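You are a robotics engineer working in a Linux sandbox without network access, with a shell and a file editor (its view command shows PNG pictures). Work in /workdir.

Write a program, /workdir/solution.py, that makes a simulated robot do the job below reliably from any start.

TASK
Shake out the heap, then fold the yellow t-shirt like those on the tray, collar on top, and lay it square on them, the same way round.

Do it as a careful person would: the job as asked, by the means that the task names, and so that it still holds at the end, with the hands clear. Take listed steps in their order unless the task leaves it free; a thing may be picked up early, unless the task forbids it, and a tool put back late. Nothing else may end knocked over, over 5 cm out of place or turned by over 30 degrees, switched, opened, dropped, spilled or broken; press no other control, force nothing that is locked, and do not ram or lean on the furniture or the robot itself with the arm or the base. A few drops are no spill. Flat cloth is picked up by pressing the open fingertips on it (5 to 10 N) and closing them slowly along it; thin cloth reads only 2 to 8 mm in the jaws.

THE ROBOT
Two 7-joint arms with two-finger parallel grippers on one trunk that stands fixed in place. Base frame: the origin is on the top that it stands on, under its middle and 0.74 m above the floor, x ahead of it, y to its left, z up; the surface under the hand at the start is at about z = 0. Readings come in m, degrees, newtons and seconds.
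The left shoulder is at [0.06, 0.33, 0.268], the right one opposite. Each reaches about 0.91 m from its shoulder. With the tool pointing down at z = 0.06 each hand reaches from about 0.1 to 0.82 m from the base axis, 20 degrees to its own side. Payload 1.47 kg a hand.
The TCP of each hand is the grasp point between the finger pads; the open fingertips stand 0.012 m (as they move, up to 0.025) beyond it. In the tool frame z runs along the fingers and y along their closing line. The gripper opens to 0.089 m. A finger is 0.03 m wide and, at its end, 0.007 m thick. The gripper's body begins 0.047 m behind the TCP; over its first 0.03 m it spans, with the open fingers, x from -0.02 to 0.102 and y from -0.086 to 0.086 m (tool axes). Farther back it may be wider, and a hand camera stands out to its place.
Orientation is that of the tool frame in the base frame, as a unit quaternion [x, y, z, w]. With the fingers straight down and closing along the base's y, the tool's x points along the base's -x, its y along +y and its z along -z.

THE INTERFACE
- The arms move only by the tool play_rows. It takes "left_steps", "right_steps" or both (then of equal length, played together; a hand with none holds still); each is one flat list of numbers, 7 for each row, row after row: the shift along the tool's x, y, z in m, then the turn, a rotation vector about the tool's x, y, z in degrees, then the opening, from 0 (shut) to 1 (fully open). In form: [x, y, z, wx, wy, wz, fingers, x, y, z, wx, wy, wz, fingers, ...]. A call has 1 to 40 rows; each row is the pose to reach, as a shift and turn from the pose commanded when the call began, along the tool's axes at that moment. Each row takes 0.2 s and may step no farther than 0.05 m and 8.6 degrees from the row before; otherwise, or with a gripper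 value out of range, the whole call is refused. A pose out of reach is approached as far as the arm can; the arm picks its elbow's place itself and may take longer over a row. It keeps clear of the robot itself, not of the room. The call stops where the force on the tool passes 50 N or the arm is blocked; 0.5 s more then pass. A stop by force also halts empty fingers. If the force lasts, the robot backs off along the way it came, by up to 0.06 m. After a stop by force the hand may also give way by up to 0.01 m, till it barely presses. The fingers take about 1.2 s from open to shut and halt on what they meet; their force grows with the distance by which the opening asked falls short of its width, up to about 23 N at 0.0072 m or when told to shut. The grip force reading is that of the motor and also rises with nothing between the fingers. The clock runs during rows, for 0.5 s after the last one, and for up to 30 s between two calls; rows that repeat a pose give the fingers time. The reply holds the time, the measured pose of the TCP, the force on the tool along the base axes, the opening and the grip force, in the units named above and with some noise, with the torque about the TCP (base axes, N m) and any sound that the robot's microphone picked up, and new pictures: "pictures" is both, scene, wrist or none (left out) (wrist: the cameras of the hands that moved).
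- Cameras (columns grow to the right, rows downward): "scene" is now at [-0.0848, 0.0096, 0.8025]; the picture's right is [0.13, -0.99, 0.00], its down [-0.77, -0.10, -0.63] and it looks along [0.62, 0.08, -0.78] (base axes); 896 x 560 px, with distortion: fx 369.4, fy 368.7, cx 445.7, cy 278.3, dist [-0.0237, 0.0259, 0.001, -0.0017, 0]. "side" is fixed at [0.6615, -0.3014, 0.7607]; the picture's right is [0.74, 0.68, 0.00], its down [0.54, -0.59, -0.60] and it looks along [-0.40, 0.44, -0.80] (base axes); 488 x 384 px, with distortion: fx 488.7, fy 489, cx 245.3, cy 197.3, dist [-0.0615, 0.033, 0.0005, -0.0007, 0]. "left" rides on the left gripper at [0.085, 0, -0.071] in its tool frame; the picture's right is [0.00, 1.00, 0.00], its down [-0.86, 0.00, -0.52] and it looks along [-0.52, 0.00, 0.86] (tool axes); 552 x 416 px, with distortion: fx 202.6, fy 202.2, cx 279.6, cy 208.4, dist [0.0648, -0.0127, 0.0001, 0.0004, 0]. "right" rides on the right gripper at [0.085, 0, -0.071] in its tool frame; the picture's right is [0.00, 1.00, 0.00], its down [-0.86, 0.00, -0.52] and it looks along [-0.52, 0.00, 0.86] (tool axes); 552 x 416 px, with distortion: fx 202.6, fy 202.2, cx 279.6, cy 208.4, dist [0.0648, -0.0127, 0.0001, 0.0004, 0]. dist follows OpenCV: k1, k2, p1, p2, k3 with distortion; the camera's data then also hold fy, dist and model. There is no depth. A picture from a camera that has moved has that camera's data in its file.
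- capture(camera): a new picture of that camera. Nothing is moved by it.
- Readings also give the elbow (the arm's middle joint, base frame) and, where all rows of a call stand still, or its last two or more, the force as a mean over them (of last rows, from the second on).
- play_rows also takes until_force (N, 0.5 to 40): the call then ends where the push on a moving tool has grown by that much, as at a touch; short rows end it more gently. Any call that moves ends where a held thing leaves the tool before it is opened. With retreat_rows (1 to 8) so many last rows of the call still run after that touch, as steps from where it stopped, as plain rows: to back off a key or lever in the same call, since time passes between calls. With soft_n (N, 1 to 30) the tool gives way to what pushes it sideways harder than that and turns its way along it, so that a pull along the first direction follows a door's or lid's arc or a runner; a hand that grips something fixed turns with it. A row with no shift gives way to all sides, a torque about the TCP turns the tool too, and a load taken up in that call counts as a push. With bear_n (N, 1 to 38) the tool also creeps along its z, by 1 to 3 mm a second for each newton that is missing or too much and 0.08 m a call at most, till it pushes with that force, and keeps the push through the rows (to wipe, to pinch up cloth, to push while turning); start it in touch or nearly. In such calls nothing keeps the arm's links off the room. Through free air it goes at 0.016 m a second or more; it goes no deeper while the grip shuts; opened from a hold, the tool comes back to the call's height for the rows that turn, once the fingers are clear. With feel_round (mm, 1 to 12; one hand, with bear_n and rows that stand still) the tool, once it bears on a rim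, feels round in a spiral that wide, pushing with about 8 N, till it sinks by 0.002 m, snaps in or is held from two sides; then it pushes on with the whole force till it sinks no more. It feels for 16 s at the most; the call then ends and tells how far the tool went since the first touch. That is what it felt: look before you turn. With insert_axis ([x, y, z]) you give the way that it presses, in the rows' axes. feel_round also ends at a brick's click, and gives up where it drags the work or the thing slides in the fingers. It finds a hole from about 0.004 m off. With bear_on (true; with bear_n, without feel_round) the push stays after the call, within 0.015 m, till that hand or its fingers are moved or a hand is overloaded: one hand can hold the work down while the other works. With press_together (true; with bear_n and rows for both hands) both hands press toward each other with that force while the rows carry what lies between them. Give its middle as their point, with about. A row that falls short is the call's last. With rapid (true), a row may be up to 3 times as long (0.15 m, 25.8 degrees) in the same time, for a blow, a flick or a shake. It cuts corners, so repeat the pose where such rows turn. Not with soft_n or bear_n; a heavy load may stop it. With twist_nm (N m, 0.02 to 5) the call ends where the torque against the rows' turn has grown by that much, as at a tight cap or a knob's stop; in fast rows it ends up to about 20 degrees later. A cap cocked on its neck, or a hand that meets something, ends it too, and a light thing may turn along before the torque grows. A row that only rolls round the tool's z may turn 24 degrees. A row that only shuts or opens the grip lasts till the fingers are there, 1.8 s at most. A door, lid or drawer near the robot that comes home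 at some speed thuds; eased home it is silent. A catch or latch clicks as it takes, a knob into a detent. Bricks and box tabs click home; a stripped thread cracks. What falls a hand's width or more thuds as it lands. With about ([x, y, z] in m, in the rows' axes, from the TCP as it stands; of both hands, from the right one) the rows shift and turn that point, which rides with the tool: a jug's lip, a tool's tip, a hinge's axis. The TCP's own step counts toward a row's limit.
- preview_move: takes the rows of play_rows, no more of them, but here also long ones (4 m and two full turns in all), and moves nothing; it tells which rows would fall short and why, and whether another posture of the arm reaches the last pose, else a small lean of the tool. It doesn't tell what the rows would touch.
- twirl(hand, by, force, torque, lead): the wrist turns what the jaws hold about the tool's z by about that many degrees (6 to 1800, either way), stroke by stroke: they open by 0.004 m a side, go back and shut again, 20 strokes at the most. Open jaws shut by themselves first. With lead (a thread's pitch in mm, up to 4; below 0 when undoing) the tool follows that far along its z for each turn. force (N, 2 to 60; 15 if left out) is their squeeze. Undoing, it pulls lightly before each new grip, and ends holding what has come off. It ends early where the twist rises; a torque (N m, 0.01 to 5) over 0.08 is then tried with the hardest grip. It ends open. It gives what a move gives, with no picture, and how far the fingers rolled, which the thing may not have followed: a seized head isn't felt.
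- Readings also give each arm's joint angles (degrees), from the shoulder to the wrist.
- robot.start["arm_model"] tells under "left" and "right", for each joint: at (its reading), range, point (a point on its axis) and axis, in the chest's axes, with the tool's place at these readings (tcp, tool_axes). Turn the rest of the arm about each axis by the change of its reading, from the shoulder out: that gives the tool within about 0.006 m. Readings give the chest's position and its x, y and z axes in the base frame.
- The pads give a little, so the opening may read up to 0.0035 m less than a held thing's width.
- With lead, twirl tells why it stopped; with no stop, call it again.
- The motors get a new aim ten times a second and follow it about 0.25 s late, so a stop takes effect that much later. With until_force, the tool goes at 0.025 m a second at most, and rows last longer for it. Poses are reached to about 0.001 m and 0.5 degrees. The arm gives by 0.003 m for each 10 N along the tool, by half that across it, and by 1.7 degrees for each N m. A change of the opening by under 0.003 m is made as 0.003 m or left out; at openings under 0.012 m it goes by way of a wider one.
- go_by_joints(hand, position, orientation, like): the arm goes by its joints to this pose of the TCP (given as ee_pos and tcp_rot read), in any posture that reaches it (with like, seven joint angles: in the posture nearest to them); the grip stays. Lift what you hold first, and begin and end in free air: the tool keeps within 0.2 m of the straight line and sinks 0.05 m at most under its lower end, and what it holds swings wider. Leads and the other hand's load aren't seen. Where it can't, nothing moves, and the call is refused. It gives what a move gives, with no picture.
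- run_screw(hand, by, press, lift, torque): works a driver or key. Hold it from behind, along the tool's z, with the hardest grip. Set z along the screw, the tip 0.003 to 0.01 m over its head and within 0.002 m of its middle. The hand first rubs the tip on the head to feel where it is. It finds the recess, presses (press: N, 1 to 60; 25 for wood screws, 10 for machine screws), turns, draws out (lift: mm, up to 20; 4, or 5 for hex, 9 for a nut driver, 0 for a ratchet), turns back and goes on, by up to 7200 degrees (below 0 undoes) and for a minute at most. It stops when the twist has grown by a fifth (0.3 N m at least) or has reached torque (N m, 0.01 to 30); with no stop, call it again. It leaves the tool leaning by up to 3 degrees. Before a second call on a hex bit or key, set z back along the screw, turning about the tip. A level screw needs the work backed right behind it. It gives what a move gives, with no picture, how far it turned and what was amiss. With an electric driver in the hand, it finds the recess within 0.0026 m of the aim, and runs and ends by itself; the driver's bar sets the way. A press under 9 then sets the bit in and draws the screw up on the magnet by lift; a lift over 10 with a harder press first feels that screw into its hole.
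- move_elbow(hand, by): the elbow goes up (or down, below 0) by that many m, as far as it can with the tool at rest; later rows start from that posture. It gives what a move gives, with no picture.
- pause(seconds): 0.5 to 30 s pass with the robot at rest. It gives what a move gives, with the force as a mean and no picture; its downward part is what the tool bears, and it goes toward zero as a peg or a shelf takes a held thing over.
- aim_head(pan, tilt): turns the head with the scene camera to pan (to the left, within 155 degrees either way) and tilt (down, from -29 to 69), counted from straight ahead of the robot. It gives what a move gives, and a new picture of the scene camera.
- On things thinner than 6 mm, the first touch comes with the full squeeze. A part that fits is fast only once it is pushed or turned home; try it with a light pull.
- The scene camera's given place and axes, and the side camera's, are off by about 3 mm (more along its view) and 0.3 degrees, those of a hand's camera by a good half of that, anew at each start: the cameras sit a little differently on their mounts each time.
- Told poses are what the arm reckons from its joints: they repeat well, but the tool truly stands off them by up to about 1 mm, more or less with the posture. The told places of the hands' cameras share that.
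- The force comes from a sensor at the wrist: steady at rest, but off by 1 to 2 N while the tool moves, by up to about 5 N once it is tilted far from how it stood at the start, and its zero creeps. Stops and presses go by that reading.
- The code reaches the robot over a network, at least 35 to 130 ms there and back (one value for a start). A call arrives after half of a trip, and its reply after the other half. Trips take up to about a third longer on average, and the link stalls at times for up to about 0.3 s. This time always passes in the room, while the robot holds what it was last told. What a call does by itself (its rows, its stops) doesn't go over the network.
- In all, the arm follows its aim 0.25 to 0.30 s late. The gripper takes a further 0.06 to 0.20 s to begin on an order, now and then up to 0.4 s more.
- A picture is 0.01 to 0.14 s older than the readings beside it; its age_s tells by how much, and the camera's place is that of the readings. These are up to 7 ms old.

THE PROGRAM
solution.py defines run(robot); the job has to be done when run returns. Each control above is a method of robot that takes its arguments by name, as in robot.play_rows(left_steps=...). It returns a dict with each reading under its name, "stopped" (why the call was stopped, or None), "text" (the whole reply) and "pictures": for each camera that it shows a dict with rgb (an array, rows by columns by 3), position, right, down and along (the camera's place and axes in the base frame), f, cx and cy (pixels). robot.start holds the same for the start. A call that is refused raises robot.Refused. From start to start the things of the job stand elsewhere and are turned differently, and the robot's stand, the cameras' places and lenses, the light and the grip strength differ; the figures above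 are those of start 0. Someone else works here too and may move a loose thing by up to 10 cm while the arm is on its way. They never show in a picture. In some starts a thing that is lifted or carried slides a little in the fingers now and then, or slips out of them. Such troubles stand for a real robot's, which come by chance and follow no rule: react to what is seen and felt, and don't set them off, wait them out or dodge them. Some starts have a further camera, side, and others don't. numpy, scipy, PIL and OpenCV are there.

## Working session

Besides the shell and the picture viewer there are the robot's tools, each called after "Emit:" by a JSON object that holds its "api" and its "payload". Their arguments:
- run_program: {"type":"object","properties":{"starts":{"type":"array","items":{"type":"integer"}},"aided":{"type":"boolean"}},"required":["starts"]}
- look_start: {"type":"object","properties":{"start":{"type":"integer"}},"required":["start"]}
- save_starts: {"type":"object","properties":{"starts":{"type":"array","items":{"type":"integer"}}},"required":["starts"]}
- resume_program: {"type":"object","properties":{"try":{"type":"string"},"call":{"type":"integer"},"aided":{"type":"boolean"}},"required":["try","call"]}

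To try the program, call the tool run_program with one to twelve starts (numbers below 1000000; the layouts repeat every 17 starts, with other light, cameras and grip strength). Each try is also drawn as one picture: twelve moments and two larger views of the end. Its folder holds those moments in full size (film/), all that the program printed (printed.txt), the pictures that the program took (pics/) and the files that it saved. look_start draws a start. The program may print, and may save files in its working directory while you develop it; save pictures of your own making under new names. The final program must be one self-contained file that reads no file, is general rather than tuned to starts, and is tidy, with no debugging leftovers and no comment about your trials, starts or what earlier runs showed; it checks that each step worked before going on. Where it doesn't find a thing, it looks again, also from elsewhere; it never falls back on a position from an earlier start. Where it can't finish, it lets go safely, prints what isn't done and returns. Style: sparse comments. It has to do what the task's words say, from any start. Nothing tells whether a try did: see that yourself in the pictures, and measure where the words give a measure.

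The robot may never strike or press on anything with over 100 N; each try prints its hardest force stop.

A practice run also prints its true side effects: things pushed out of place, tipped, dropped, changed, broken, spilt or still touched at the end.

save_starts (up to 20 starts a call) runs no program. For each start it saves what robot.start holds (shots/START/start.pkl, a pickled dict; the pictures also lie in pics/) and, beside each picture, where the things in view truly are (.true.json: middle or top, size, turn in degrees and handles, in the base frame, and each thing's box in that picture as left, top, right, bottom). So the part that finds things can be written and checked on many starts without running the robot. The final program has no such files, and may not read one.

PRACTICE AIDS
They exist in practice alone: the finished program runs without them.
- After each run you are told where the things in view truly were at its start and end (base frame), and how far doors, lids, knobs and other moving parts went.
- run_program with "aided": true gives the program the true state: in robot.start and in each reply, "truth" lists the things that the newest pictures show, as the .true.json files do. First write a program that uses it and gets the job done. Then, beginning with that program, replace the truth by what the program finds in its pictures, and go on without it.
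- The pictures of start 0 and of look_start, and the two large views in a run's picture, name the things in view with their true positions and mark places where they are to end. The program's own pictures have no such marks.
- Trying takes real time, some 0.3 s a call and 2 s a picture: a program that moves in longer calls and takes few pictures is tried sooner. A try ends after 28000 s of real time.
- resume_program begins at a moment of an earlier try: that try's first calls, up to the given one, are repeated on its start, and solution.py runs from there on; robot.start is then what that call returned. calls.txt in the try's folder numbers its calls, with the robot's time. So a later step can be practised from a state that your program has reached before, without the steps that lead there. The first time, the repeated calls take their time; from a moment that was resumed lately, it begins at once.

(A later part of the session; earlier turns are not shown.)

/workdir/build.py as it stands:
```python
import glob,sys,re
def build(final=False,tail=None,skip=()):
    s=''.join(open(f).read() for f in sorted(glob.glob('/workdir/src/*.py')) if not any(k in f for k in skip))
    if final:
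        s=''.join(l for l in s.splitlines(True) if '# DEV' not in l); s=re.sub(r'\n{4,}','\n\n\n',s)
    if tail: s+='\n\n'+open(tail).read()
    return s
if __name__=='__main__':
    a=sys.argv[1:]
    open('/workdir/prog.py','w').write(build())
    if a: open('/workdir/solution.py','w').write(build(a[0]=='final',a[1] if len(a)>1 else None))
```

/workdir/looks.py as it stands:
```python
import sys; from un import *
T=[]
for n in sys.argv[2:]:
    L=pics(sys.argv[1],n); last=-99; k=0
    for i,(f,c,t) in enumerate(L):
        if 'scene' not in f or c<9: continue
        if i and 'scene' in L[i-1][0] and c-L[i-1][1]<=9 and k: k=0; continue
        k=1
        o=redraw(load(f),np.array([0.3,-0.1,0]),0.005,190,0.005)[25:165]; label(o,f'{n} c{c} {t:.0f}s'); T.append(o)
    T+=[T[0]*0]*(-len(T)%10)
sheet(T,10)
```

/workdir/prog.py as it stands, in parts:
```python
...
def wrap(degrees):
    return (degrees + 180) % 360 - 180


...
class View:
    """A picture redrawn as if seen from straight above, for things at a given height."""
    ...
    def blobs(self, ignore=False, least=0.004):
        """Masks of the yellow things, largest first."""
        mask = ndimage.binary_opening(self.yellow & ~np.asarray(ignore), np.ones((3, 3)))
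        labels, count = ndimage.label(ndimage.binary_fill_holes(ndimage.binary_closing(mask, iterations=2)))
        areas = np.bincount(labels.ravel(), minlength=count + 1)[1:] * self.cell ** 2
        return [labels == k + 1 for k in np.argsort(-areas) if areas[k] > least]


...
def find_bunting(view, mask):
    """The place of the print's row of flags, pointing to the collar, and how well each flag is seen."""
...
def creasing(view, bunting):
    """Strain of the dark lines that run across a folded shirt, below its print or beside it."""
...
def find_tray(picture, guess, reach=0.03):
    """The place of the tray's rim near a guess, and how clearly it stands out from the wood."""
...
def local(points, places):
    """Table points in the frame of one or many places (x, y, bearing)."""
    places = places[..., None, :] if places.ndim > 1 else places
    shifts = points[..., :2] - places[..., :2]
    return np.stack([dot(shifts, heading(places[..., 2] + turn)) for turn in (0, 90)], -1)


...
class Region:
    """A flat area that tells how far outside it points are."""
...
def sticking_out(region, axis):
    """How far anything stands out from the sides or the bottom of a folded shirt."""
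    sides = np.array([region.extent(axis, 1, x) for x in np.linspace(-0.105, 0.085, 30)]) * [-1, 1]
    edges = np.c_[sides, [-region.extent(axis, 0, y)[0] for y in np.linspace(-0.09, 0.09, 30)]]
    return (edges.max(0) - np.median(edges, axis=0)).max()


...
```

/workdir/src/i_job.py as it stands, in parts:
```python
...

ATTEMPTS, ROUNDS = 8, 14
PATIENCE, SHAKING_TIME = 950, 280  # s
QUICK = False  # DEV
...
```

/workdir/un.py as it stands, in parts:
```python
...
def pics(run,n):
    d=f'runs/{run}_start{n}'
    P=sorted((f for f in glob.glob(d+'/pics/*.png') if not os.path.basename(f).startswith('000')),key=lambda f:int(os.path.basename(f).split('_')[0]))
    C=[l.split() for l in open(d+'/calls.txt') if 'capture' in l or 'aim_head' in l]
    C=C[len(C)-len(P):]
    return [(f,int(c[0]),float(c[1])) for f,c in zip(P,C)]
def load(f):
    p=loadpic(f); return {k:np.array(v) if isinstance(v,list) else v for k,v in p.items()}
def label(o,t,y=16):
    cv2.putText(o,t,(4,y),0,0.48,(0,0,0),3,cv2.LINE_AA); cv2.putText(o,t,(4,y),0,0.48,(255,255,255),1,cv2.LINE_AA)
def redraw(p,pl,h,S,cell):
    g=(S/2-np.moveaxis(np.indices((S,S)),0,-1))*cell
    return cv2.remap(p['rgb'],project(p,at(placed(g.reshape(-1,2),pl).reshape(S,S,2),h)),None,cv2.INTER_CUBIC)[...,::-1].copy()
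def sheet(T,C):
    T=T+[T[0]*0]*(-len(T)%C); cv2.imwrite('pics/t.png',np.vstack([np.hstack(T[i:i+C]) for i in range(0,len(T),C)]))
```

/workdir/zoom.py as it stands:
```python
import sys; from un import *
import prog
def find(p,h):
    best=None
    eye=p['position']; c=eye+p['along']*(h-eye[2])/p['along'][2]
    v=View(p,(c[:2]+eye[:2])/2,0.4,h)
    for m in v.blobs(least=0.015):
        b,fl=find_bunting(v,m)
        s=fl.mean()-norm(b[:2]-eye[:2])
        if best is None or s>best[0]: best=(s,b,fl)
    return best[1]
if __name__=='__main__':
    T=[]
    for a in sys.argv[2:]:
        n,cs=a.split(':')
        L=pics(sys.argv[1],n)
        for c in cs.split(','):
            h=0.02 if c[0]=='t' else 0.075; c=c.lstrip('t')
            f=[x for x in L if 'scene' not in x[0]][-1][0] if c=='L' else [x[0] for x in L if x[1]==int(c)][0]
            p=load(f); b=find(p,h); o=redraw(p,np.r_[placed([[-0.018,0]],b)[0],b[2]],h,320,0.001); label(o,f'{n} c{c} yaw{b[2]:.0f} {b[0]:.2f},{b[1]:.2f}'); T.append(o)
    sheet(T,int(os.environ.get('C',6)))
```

Emit:
{"api": "run_program", "payload": {"starts": [1012,1013,1014,1015,1016,1017,1018,1019,1020,1021]}}

```text
start 1012: the program ran to its end; ended at 1092 s after 398 calls; force stops 1, the hardest at 50 N; side effects: none; picture: runs/039_start1012/film.png
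truly, at the start (base frame, m): yellow t-shirt middle [0.51, -0.041, 0.038], its own corners (two of the hem, then the upper outer ends) [[0.595, -0.021, 0.002], [0.516, -0.068, 0.002], [0.458, 0.047, 0.001], [0.591, -0.09, 0.001]], the middle of its top edge [0.405, -0.016, 0.001], 17% lying open
truly, at the end (base frame, m): yellow t-shirt middle [0.45, -0.508, 0.065], its own corners (two of the hem, then the upper outer ends) [[0.564, -0.486, 0.051], [0.546, -0.52, 0.051], [0.514, -0.575, 0.055], [0.48, -0.519, 0.05]], the middle of its top edge [0.559, -0.461, 0.065], 26% lying open; folded yellow t-shirt middle [0.447, -0.506, 0.039], turned -76.0 degrees; folded yellow t-shirt middle [0.452, -0.497, 0.018], turned -79.0 degrees; cream parts tray middle [0.452, -0.502, 0.006], turned -77.0 degrees
Trying again: the shirt does not lie smooth and square on the pile
Trying again: the shirt is not folded in half neatly

start 1013: the program ran to its end; ended at 1026 s after 424 calls; force stops 0; side effects: none; picture: runs/039_start1013/film.png
truly, at the start (base frame, m): yellow t-shirt middle [0.397, 0.15, 0.038], its own corners (two of the hem, then the upper outer ends) [[0.449, 0.218, 0.002], [0.419, 0.133, 0.002], [0.302, 0.185, 0.001], [0.491, 0.163, 0.001]], the middle of its top edge [0.301, 0.103, 0.001], 17% lying open; tea towel middle [0.625, 0.06, 0.635], its own corners [[0.779, -0.086, 0.483], [0.49, 0.215, 0.475], [0.472, 0.199, 0.481], [0.751, -0.091, 0.47]], 6% lying open
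truly, at the end (base frame, m): yellow t-shirt middle [0.506, -0.109, 0.022], its own corners (two of the hem, then the upper outer ends) [[0.529, -0.127, 0.041], [0.459, -0.113, 0.087], [0.444, -0.17, 0.001], [0.67, -0.079, 0.008]], the middle of its top edge [0.54, -0.15, 0.015], 26% lying open; folded yellow t-shirt middle [0.341, -0.399, 0.039], turned -53.0 degrees; folded yellow t-shirt middle [0.351, -0.395, 0.018], turned -56.0 degrees; cream parts tray middle [0.344, -0.393, 0.006], turned -55.0 degrees
Trying again: the tray could not be slid to its place
Trying again: the cloth is not in the fingers
Trying again: the cloth is not in the fingers
Not done: the shirt is still not folded after a long time

start 1014: the program ran to its end; ended at 554 s after 216 calls; force stops 1, the hardest at 50 N; side effects: none; picture: runs/039_start1014/film.png
truly, at the start (base frame, m): yellow t-shirt middle [0.467, 0.079, 0.038], its own corners (two of the hem, then the upper outer ends) [[0.547, 0.109, 0.002], [0.475, 0.054, 0.002], [0.406, 0.161, 0.001], [0.552, 0.04, 0.001]], the middle of its top edge [0.36, 0.093, 0.001], 17% lying open; tea towel middle [0.695, -0.011, 0.635], its own corners [[0.85, -0.156, 0.483], [0.561, 0.144, 0.475], [0.543, 0.128, 0.481], [0.822, -0.162, 0.47]], 6% lying open
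truly, at the end (base frame, m): yellow t-shirt middle [0.5, -0.513, 0.064], its own corners (two of the hem, then the upper outer ends) [[0.518, -0.386, 0.049], [0.54, -0.421, 0.052], [0.529, -0.5, 0.05], [0.518, -0.517, 0.073]], the middle of its top edge [0.592, -0.429, 0.057], 26% lying open; folded yellow t-shirt middle [0.511, -0.527, 0.039], turned -35.0 degrees; folded yellow t-shirt middle [0.51, -0.51, 0.018], turned -38.0 degrees; cream parts tray middle [0.513, -0.52, 0.006], turned -37.0 degrees
Trying again: the left hand did not get where it should

start 1015: the program ran to its end; ended at 723 s after 261 calls; force stops 0; side effects: none; picture: runs/039_start1015/film.png
truly, at the start (base frame, m): yellow t-shirt middle [0.546, -0.012, 0.038], its own corners (two of the hem, then the upper outer ends) [[0.626, 0.018, 0.002], [0.554, -0.038, 0.002], [0.485, 0.069, 0.001], [0.631, -0.052, 0.001]], the middle of its top edge [0.439, 0.001, 0.001], 17% lying open
truly, at the end (base frame, m): yellow t-shirt middle [0.476, -0.524, 0.061], its own corners (two of the hem, then the upper outer ends) [[0.538, -0.411, 0.051], [0.555, -0.498, 0.052], [0.461, -0.508, 0.057], [0.505, -0.537, 0.064]], the middle of its top edge [0.57, -0.436, 0.046], 29% lying open; folded yellow t-shirt middle [0.479, -0.524, 0.039], turned -51.0 degrees; folded yellow t-shirt middle [0.487, -0.519, 0.018], turned -53.0 degrees; cream parts tray middle [0.481, -0.518, 0.006], turned -52.0 degrees
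Trying again: the shirt is not folded to the size of the others

start 1016: the program ran to its end; ended at 955 s after 373 calls; force stops 0; side effects: none; picture: runs/039_start1016/film.png
truly, at the start (base frame, m): yellow t-shirt middle [0.474, -0.042, 0.038], its own corners (two of the hem, then the upper outer ends) [[0.52, 0.03, 0.002], [0.496, -0.057, 0.002], [0.376, -0.013, 0.001], [0.566, -0.022, 0.001]], the middle of its top edge [0.38, -0.095, 0.001], 17% lying open
truly, at the end (base frame, m): yellow t-shirt middle [0.365, 0.025, 0.004], its own corners (two of the hem, then the upper outer ends) [[0.495, -0.242, 0.004], [0.651, 0.002, 0.006], [0.274, 0.106, 0.009], [0.141, -0.115, 0.01]], the middle of its top edge [0.195, 0.161, 0.002], 83% lying open; folded yellow t-shirt middle [0.381, -0.527, 0.039], turned -41.0 degrees; folded yellow t-shirt middle [0.382, -0.52, 0.018], turned -44.0 degrees; cream parts tray middle [0.386, -0.52, 0.006], turned -44.0 degrees
Trying again: the cloth is not in the fingers
Trying again: the shirt does not lie smooth and square on the pile
Not done: the shirt is still not folded after a long time

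start 1017: the program ran to its end; ended at 641 s after 255 calls; force stops 1, the hardest at 50 N; side effects: none; picture: runs/039_start1017/film.png
truly, at the start (base frame, m): yellow t-shirt middle [0.548, 0.015, 0.038], its own corners (two of the hem, then the upper outer ends) [[0.621, 0.058, 0.002], [0.561, -0.009, 0.002], [0.473, 0.085, 0.001], [0.639, -0.008, 0.001]], the middle of its top edge [0.44, 0.009, 0.001], 17% lying open; tea towel middle [0.695, -0.011, 0.635], its own corners [[0.85, -0.156, 0.483], [0.561, 0.144, 0.475], [0.543, 0.128, 0.481], [0.822, -0.162, 0.47]], 6% lying open
truly, at the end (base frame, m): yellow t-shirt middle [0.419, -0.541, 0.062], its own corners (two of the hem, then the upper outer ends) [[0.471, -0.439, 0.051], [0.497, -0.474, 0.051], [0.397, -0.513, 0.066], [0.418, -0.545, 0.057]], the middle of its top edge [0.471, -0.425, 0.058], 27% lying open; folded yellow t-shirt middle [0.424, -0.538, 0.039], turned -28.0 degrees; folded yellow t-shirt middle [0.418, -0.525, 0.018], turned -32.0 degrees; cream parts tray middle [0.423, -0.528, 0.006], turned -30.0 degrees

start 1018: the program ran to its end; ended at 809 s after 316 calls; force stops 0; side effects: none; picture: runs/039_start1018/film.png
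truly, at the start (base frame, m): yellow t-shirt middle [0.544, -0.004, 0.038], its own corners (two of the hem, then the upper outer ends) [[0.605, 0.056, 0.002], [0.563, -0.023, 0.002], [0.455, 0.045, 0.001], [0.639, -0.003, 0.001]], the middle of its top edge [0.442, -0.037, 0.001], 17% lying open; folded yellow t-shirt middle [0.41, -0.473, 0.039], turned -22.0 degrees
truly, at the end (base frame, m): yellow t-shirt middle [0.416, -0.486, 0.06], its own corners (two of the hem, then the upper outer ends) [[0.399, -0.335, 0.05], [0.489, -0.431, 0.051], [0.417, -0.463, 0.05], [0.454, -0.489, 0.059]], the middle of its top edge [0.449, -0.363, 0.054], 30% lying open; folded yellow t-shirt middle [0.408, -0.473, 0.039], turned -21.0 degrees; folded yellow t-shirt middle [0.407, -0.461, 0.018], turned -24.0 degrees; cream parts tray middle [0.409, -0.464, 0.006], turned -22.0 degrees
Trying again: the shirt does not lie smooth and square on the pile

start 1019: the program ran to its end; ended at 550 s after 176 calls; force stops 0; side effects: none; picture: runs/039_start1019/film.png
truly, at the start (base frame, m): yellow t-shirt middle [0.338, -0.163, 0.038], its own corners (two of the hem, then the upper outer ends) [[0.421, -0.175, 0.002], [0.329, -0.189, 0.002], [0.338, -0.061, 0.001], [0.383, -0.246, 0.001]], the middle of its top edge [0.26, -0.089, 0.001], 17% lying open; tea towel middle [0.484, -0.399, 0.635], its own corners [[0.49, -0.611, 0.483], [0.499, -0.195, 0.475], [0.474, -0.193, 0.481], [0.467, -0.595, 0.47]], 6% lying open
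truly, at the end (base frame, m): yellow t-shirt middle [-0.059, -0.563, 0.063], its own corners (two of the hem, then the upper outer ends) [[0.044, -0.558, 0.051], [0.039, -0.633, 0.05], [-0.023, -0.647, 0.065], [-0.022, -0.554, 0.056]], the middle of its top edge [0.061, -0.539, 0.057], 27% lying open; tea towel middle [0.484, -0.399, 0.635], its own corners [[0.49, -0.611, 0.483], [0.499, -0.195, 0.475], [0.474, -0.193, 0.481], [0.467, -0.595, 0.47]], 6% lying open

start 1020: the program ran to its end; ended at 973 s after 364 calls; force stops 0; side effects: none; picture: runs/039_start1020/film.png
truly, at the start (base frame, m): yellow t-shirt middle [0.56, 0.013, 0.038], its own corners (two of the hem, then the upper outer ends) [[0.63, 0.061, 0.002], [0.575, -0.01, 0.002], [0.48, 0.076, 0.001], [0.653, -0.003, 0.001]], the middle of its top edge [0.454, -0.002, 0.001], 17% lying open; tea towel middle [0.695, -0.011, 0.635], its own corners [[0.85, -0.156, 0.483], [0.561, 0.144, 0.475], [0.543, 0.128, 0.481], [0.822, -0.162, 0.47]], 6% lying open
truly, at the end (base frame, m): yellow t-shirt middle [0.474, -0.524, 0.066], its own corners (two of the hem, then the upper outer ends) [[0.527, -0.382, 0.048], [0.51, -0.466, 0.051], [0.477, -0.523, 0.052], [0.515, -0.535, 0.074]], the middle of its top edge [0.566, -0.437, 0.054], 26% lying open; folded yellow t-shirt middle [0.489, -0.517, 0.039], turned -41.0 degrees; folded yellow t-shirt middle [0.493, -0.504, 0.018], turned -43.0 degrees; cream parts tray middle [0.493, -0.509, 0.006], turned -42.0 degrees
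Trying again: the shirt does not lie smooth and square on the pile
Trying again: the shirt does not lie smooth and square on the pile
Not done: the shirt is not folded neatly on the pile

start 1021: the program ran to its end; ended at 990 s after 367 calls; force stops 0; side effects: none; picture: runs/039_start1021/film.png
truly, at the start (base frame, m): yellow t-shirt middle [0.571, -0.273, 0.038], its own corners (two of the hem, then the upper outer ends) [[0.651, -0.302, 0.002], [0.561, -0.299, 0.002], [0.576, -0.172, 0.001], [0.611, -0.359, 0.001]], the middle of its top edge [0.497, -0.195, 0.001], 17% lying open; folded yellow t-shirt middle [0.137, -0.548, 0.039], turned -87.0 degrees; folded yellow t-shirt middle [0.147, -0.541, 0.018], turned -89.0 degrees
truly, at the end (base frame, m): yellow t-shirt middle [0.386, -0.101, 0.005], its own corners (two of the hem, then the upper outer ends) [[0.634, 0.043, 0.021], [0.435, 0.155, 0.002], [0.121, -0.076, 0.004], [0.367, -0.229, 0.008]], the middle of its top edge [0.28, -0.292, 0.002], 80% lying open; folded yellow t-shirt middle [0.141, -0.561, 0.039], turned -87.0 degrees; folded yellow t-shirt middle [0.152, -0.548, 0.018], turned -89.0 degrees; cream parts tray middle [0.147, -0.551, 0.006], turned -88.0 degrees
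Trying again: the shirt does not lie smooth and square on the pile
Not done: the shirt is still not folded after a long time
```

```bash
cd /workdir && cat > fin.py <<'E'
import sys; from un import *
P={1012:(0.447,-0.506,-76),1014:(0.511,-0.527,-35),1015:(0.479,-0.524,-51),1017:(0.424,-0.538,-28),1018:(0.408,-0.473,-21),1020:(0.489,-0.517,-41)}
from zoom import find
T=[]
for n in (1012,1014,1015,1017,1018,1019,1020):
    f=[x for x in pics('039',str(n)) if 'scene' not in x[0]][-1][0]; p=load(f)
    if n in P: pl=np.array(P[n],float)+[0,0,90]
    else:
        b=find(p,0.075); t,s=max((find_tray(p,b+[0,0,k]) for k in (0,12,-12)),key=lambda f:f[1].sum()); pl=t; print(t,s)
    S,cell=440,0.0008
    o=redraw(p,pl,0.066,S,cell).copy()
    for m,c in ((0,(255,0,0)),(0.025,(0,0,255)),(-0.025,(0,0,255))):
        a=np.array([0.1075+m,0.122+m])/cell; cv2.rectangle(o,(S/2-a).round().astype(int),(S/2+a).round().astype(int),c,1)
    label(o,str(n)); T.append(o)
    v,ab=(View(p,pl,0.3,0.049+h) for h in (0.015,0.03)); r=Region(v.blobs()[0],v.origin,v.cell); b,fl=find_bunting(ab,ab.blobs()[0])
    e=np.percentile(local(r.points,pl),[0.3,99.7],axis=0)
    print(n,'edges',np.round((np.abs(e)-[0.122,0.1075]).T*100,1).tolist(),'across %.1f turn %.1f out %.1f crease %.2f'%(100*local(b,pl)[1],wrap(b[2]-pl[2]),100*sticking_out(r,pl+[0,0,wrap(b[2]-pl[2])/2]),creasing(ab,b)))
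sheet(T,4)
E
python3 build.py; python3 fin.py; for s in 1012 1014 1017; do grep -n -i "stop\|force" runs/039_start$s/calls.txt | head -5 | cut -c1-250; done; sed -n 1,3p runs/039_start1014/calls.txt | cut -c1-200
```

```text
1012 edges [[-0.9, 0.7], [-0.5, -1.3]] across 2.3 turn 4.2 out 0.9 crease 0.47
1014 edges [[-0.9, 0.9], [-0.3, 0.8]] across -0.3 turn -1.6 out 0.7 crease 0.40
1015 edges [[0.0, 0.7], [-0.2, 0.1]] across 0.5 turn -1.0 out 1.1 crease 0.31
1017 edges [[-0.1, 0.5], [-0.7, -0.0]] across 1.1 turn -2.1 out 0.8 crease 0.41
1018 edges [[0.7, 0.1], [1.9, -1.8]] across -0.8 turn -1.4 out 1.4 crease 0.28
[-0.05447018 -0.54731563 10.35172414] [0.8244414  0.65895855 0.39153576 0.7809352 ]
1019 edges [[-0.0, -0.2], [0.7, -1.7]] across 0.0 turn -6.6 out 1.0 crease 0.49
1020 edges [[5.0, 2.6], [-0.7, 0.6]] across 0.8 turn -32.4 out 4.0 crease 0.66
1 1.8 s play_rows
2 5.3 s go_by_joints
3 7.2 s play_rows
```

View /workdir/pics/t.png

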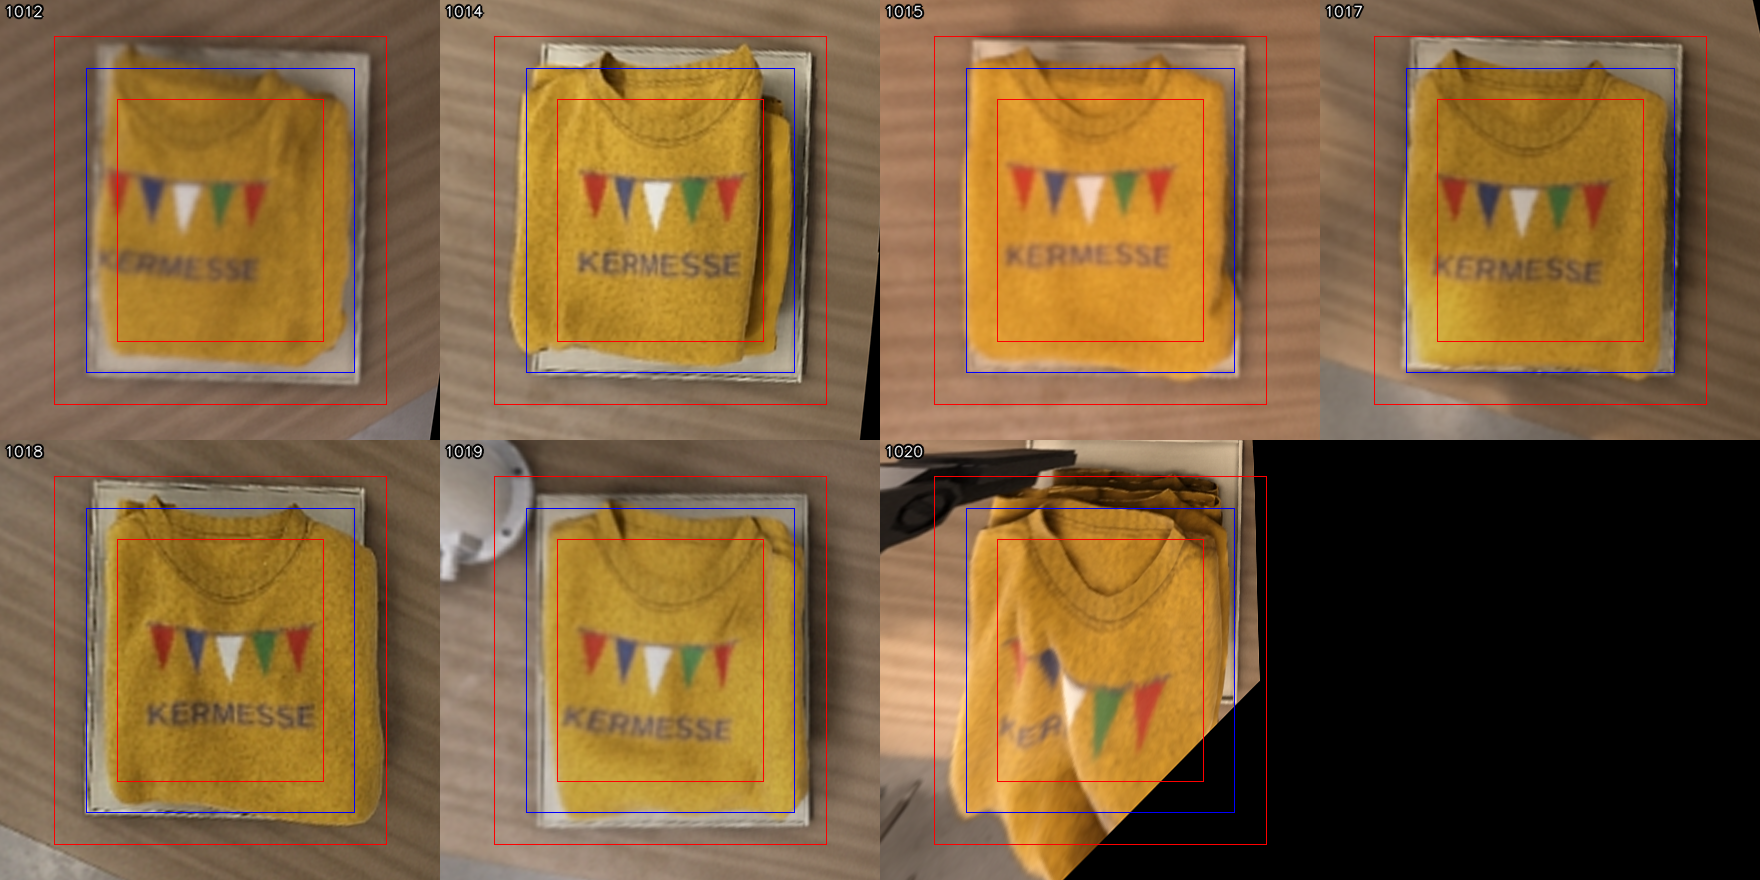

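```bash
cd /workdir && ls runs/039_start1014 runs/039_start1014/film; cat runs/039_start1014/printed.txt | head; for s in 1012 1014 1017; do awk '{ $1="";$2="";$3=""; print }' runs/039_start$s/calls.txt | sort | uniq -c | sort -rn | head -8 | cut -c1-160; done; grep -n -B1 -A8 "def pinch" solution.py | sed -n 1,45p
```

```text
runs/039_start1014:
calls.txt
film
film.png
pics
printed.txt
solution.py

runs/039_start1014/film:
00_0s.png
01_24s.png
02_46s.png
03_68s.png
04_106s.png
05_140s.png
06_188s.png
07_259s.png
08_358s.png
09_420s.png
10_491s.png
11_554s.png
Trying again: the left hand did not get where it should
    265    play_rows
     64    go_by_joints
     63    capture
      6    aim_head
    148    play_rows
     38    capture
     27    go_by_joints
      3    aim_head
    173    play_rows
     47    capture
     32    go_by_joints
      3    aim_head
714-
715:    def pinch(self, hands):
716-        """Presses the open fingertips on the cloth and closes them slowly along it."""
717-        opening = self.opening[hands[0]]
718-        self.opening.update({hand: 0.0 for hand in hands})
719-        self.still_rows([opening] * 3 + [opening / 2, 0], hands=hands, bear_n=7)
720-
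721:    def pinch_again(self, hand, pose, opening):
722-        self.set_opening([hand], 0.2)
723-        self.play({hand: raised(pose, 0.02)})
724-        self.set_opening([hand], opening)
725-        self.play({hand: pose})
726-        self.pinch([hand])
727-
728-    def drift(self, hand):
729-        return np.abs(self.room.posture(hand, self.pose(hand)).joints - self.reading[hand + "_joint angles"]).max()
--
884-
885:def pinching_way(point, height, yaw=0):
886-    return np.vstack([waypoints(at(point, height + 0.07), yaw, MODEST), waypoints(at(point, height), yaw, ON_TABLE)])
887-
888-
889-class Carry:
890-    """Pinching the cloth at one or two points, letting it hang, and laying it down at a place.
891-
892-    The profile lists distances ahead of that place and heights; ahead is the bearing, on the cloth
893-    as it lies now, that is to point the way the hands move as they lay it.
--
1501-
1502:    def pinch_cost(self, points, closing):
1503-        """The cost of pinching these two points of what is laid down, as a function of its place."""
1504-        def cost(place):
1505-            return min(Plan(self.room, {hand: pinching_way(point, 0.008, place[2] + closing + 90)
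1506-                                        for hand, point in zip(hands, placed(points, place))},
1507-                            {hand: [0, 180] for hand in HANDS}).cost for hands in (HANDS, HANDS[::-1]))
1508-        return cost
1509-
1510-    def hang_by_middle(self, region, height):
```

View /workdir/runs/039_start1013/film.png

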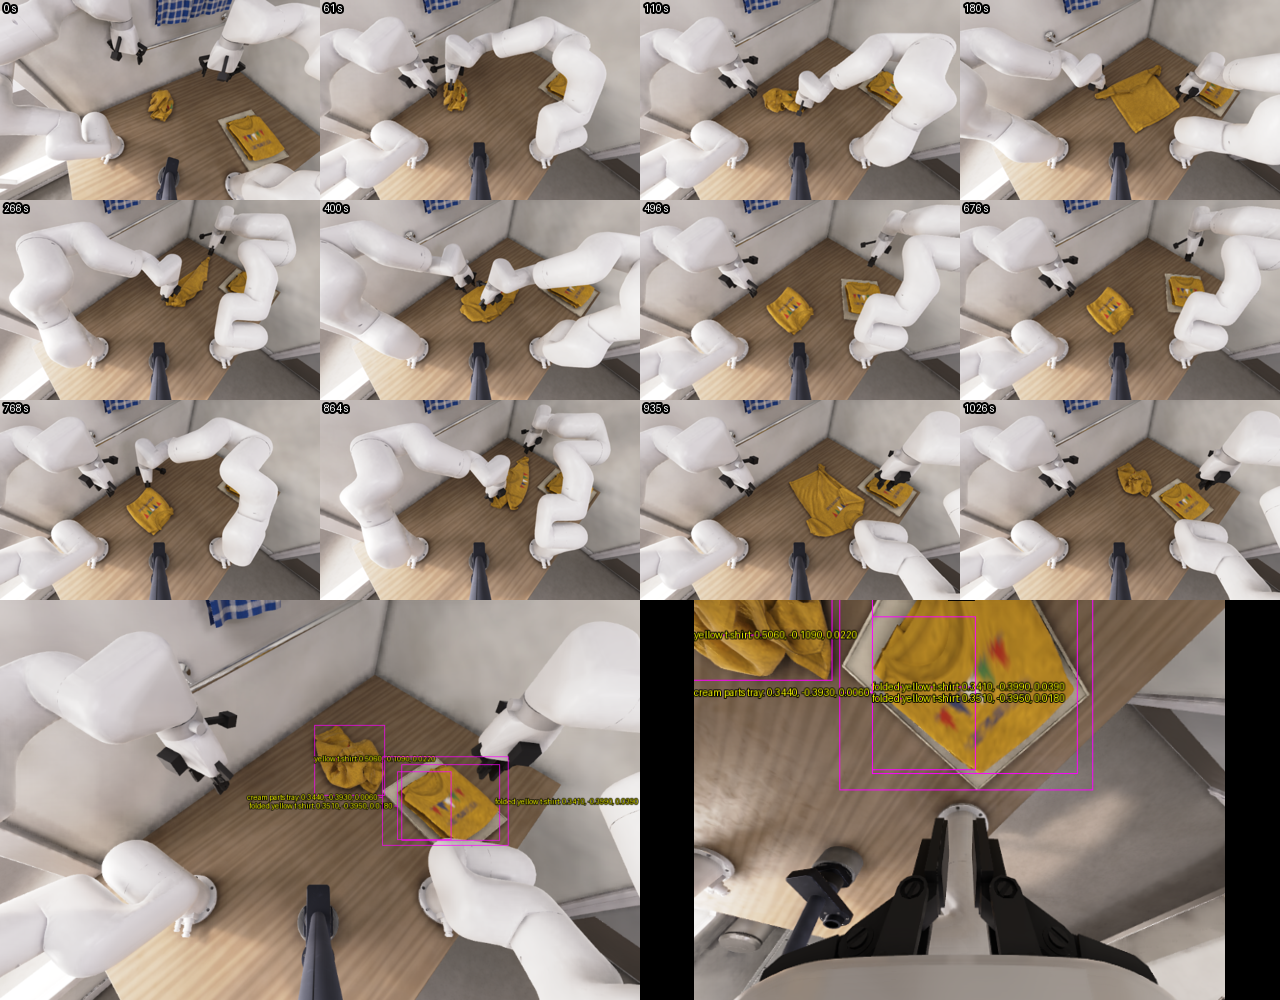

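```bash
cd /workdir && for s in 1014 1017; do python3 - $s <<'E'
import sys
L=[l.split() for l in open(f'runs/039_start{sys.argv[1]}/calls.txt')]
t=0;o=[]
for l in L:
    d=float(l[1])-t; t=float(l[1]); k=l[3][0]
    o.append(f'\n{l[0]}@{t:.0f}C' if k=='c' else f'{k}{d:.0f}')
print(' '.join(o).replace('\n','| '))
E
echo; done; python3 looks.py 039 1014 1017 1012
```

```text
p2 g4 p2 g4 a2 a2 a2 p4 | 9@20C p3 | 11@24C | 12@24C p8 g1 | 15@33C p1 p4 p4 p3 p6 p3 p1 p4 g1 | 25@62C p6 g1 | 28@69C p1 p3 p5 p3 p8 p1 p1 p7 | 37@98C p8 g1 | 40@107C p1 p7 p6 p2 p1 p5 p2 p1 p7 | 50@140C p11 g1 | 53@152C p1 p3 p5 p2 p1 p2 p5 p2 p1 p5 | 64@179C p8 | 66@188C p1 p7 p5 p2 p1 p2 p5 p2 p1 p7 | 77@222C p8 g2 | 80@232C p1 p7 p5 p3 p1 p2 p6 p1 p1 p7 g2 | 92@269C p5 g2 g2 | 96@277C p1 p7 p4 p2 p1 p4 p1 p1 p4 g1 g1 p4 g1 | 110@310C p23 g1 | 113@334C p1 p3 p5 p6 p1 p1 p8 g2 p4 g1 | 124@365C p4 g1 p4 | 128@375C p2 p1 p2 p5 p1 p2 | 135@387C p6 | 137@393C p2 | 139@395C p3 p7 g1 | 143@407C p2 p1 p1 p1 p1 p1 p3 g2 p1 g1 p6 g1 | 156@427C p2 p1 p1 p2 p2 p2 | 163@438C p6 g1 | 166@445C p3 g1 p4 | 170@454C p9 g1 | 173@464C p1 p3 p5 p5 p2 p1 p5 g1 p4 | 183@491C p10 | 185@502C p2 p1 p2 p5 p1 p2 | 192@514C p4 | 194@518C p5 g1 | 197@524C p2 p1 p2 p2 p1 p2 | 204@533C p3 | 206@537C p2 p1 p2 p2 p2 p2 | 213@546C p4 | 215@550C p3

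p2 g4 p3 g4 a2 a2 a2 p4 | 9@22C p3 | 11@25C | 12@25C p7 g1 | 15@34C p1 p4 p4 p3 p6 p3 p1 p4 g1 | 25@61C p4 | 27@65C p1 p3 p4 p4 p8 p2 p1 p4 | 36@92C p14 g1 | 39@108C p2 p7 p5 p2 p1 p2 p5 p1 p1 p7 | 50@142C p14 g1 | 53@157C p1 p7 p6 p2 p1 p2 p5 p1 p1 p8 g1 | 65@193C p5 g2 | 68@200C p1 p7 p4 p3 p7 p1 p2 p6 g2 | 78@234C p12 | 80@246C p1 p8 p4 p2 p1 p2 p5 p1 p1 p9 p3 g1 | 93@285C p10 g2 g1 | 97@298C p1 p3 p6 p2 p1 p3 p6 p1 p1 p5 g1 | 109@328C p6 | 111@335C p1 p4 p4 p1 p4 p1 p2 g2 p6 g1 g1 p4 | 124@367C p8 g2 g1 | 128@377C p1 p4 p4 p5 p1 p1 p5 g1 g2 p5 g2 | 140@409C p6 g1 | 143@417C p2 p2 p1 p5 p1 p2 | 150@429C p8 g1 p5 | 154@443C p2 p1 p1 p2 p2 p2 | 161@453C p5 p5 g1 | 165@464C p3 g1 | 168@469C p8 g2 | 171@479C p1 p3 p4 p5 p1 p1 p5 g1 g1 p4 | 182@506C p10 g1 | 185@517C p1 p1 p1 p2 p1 p1 | 192@526C p8 g1 | 195@536C p10 p1 | 198@547C p2 p1 p1 p3 p1 p1 | 205@557C p4 | 207@560C p2 p1 p1 p2 p1 p2 | 214@571C p6 | 216@577C p8 | 218@585C p2 p1 p1 p3 p2 p2 | 225@595C p4 | 227@598C p5 g1 | 230@605C p2 p1 p1 p2 | 235@610C p3 | 237@614C p2 p1 p1 p2 | 242@619C p3 | 244@622C p2 p1 p1 p4 p2 p2 | 251@633C p4 | 253@637C p3 g1
```

View /workdir/pics/t.png

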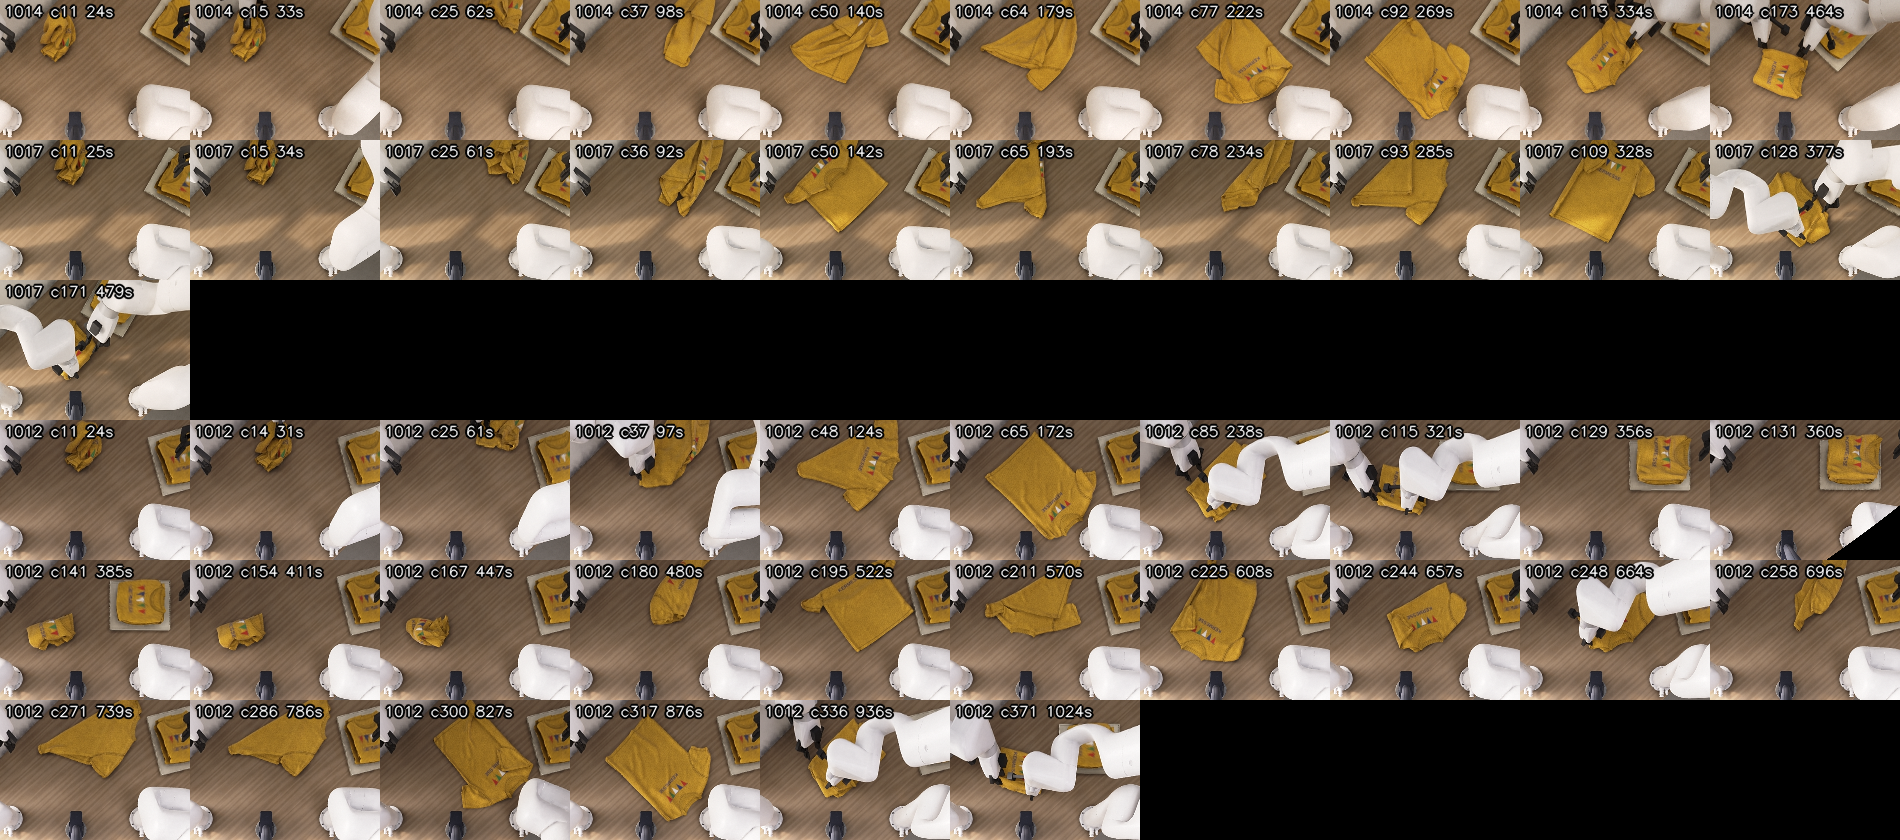

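```bash
cd /workdir && sed -i 's/^PATIENCE, SHAKING_TIME = 950, 280/PATIENCE, SHAKING_TIME = 3600, 500/; s/^ATTEMPTS, ROUNDS = 8, 14/ATTEMPTS, ROUNDS = 10, 14/' src/i_job.py && python3 build.py final && diff solution_039.py solution.py; cmp solution_039.py runs/039_start1014/solution.py && echo "039 copy = tested file"; python3 -c "import solution; print('imports ok', callable(solution.run))"; python3 unused.py; grep -n "#" solution.py | grep -v "# ---" | cut -c1-150; grep -n "^import\|^from" solution.py; grep -c "DEV\|QUICK\|truth" solution.py; W=0.005 timeout 90 python3 t_mock.py "[2,13]" | cut -c1-160; tail -18 solution.py
```

```text
1289,1290c1289,1290
< ATTEMPTS, ROUNDS = 8, 14
< PATIENCE, SHAKING_TIME = 950, 280  # s
---
> ATTEMPTS, ROUNDS = 10, 14
> PATIENCE, SHAKING_TIME = 3600, 500  # s
039 copy = tested file
imports ok True
once: []
attrs never read set()
undefined set()
lines 1928 long []
[]
448:# A pose is the fingertips' x, y, z, the bearing of the hand's camera and the lean of the fingers.
449:# A waypoint adds how far the planner may change that lean, along and across the camera's bearing.
452:CORNER_SHIFT = 0.00045  # m per degree: a leaning finger pinches with its lower corner
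738:            # A shoulder that has turned over is unwound with the upper arm upright, where the hand swings least.
1002:RIM_APPROACH = np.array([(0.04, 0.105), (0.001, 0.016)])  # outward and up, so that the inner finger passes the pile
1076:# The flat shirt, seen from its row of flags: x runs to the collar, y to the side.
1290:PATIENCE, SHAKING_TIME = 3600, 500  # s
1296:SQUARE, ASKEW = (0,), (0, 25, -25)  # turns of the fingers' closing line
1349:    # Looking
1488:    # Choosing a hold
1610:    # Handling
1703:    # The steps
2:import collections
3:import contextlib
4:import itertools
6:import cv2
7:import numpy as np
8:from scipy import ndimage
9:from scipy.spatial.transform import Rotation
0
2 tray [ 0.36 -0.42 31.71] r:0.50/0.2 r:0.60/0.5 rl:0.36/1.2 rl:0.39f/1.4 rl:0.14/0.7 rl:0.06/0.9 rl:0.06/1.8 | r+1:1.47 r+1:1.56 r+1:0.76 sim 281 cpu 14
13 tray [ 0.39 -0.52 46.  ] r:0.50/0.2 r:0.60/0.5 rl:0.36/1.2 lr:0.39f/1.9 lr:0.14/0.6 lr:0.06/-0.4 lr:0.06/1.6 | r+1:0.02 r+1:0.01 sim 247 cpu 16
            if self.stands and not is_near(self.room.tray, self.stands[0], 0.025, 12):
                self.slide_tray(self.stands[0])
        except Setback:
            raise Hopeless("the tray is not back in its place")


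def run(robot):
    try:
        job = Job(robot)
    except Hopeless as reason:
        print("Not done:", reason)
        return
    for step in (job.work, job.put_tray_back, job.arms.park):
        try:
            step()
        except (Hopeless, Setback) as reason:
            print("Not done:", reason)
            job.arms.withdraw()
```

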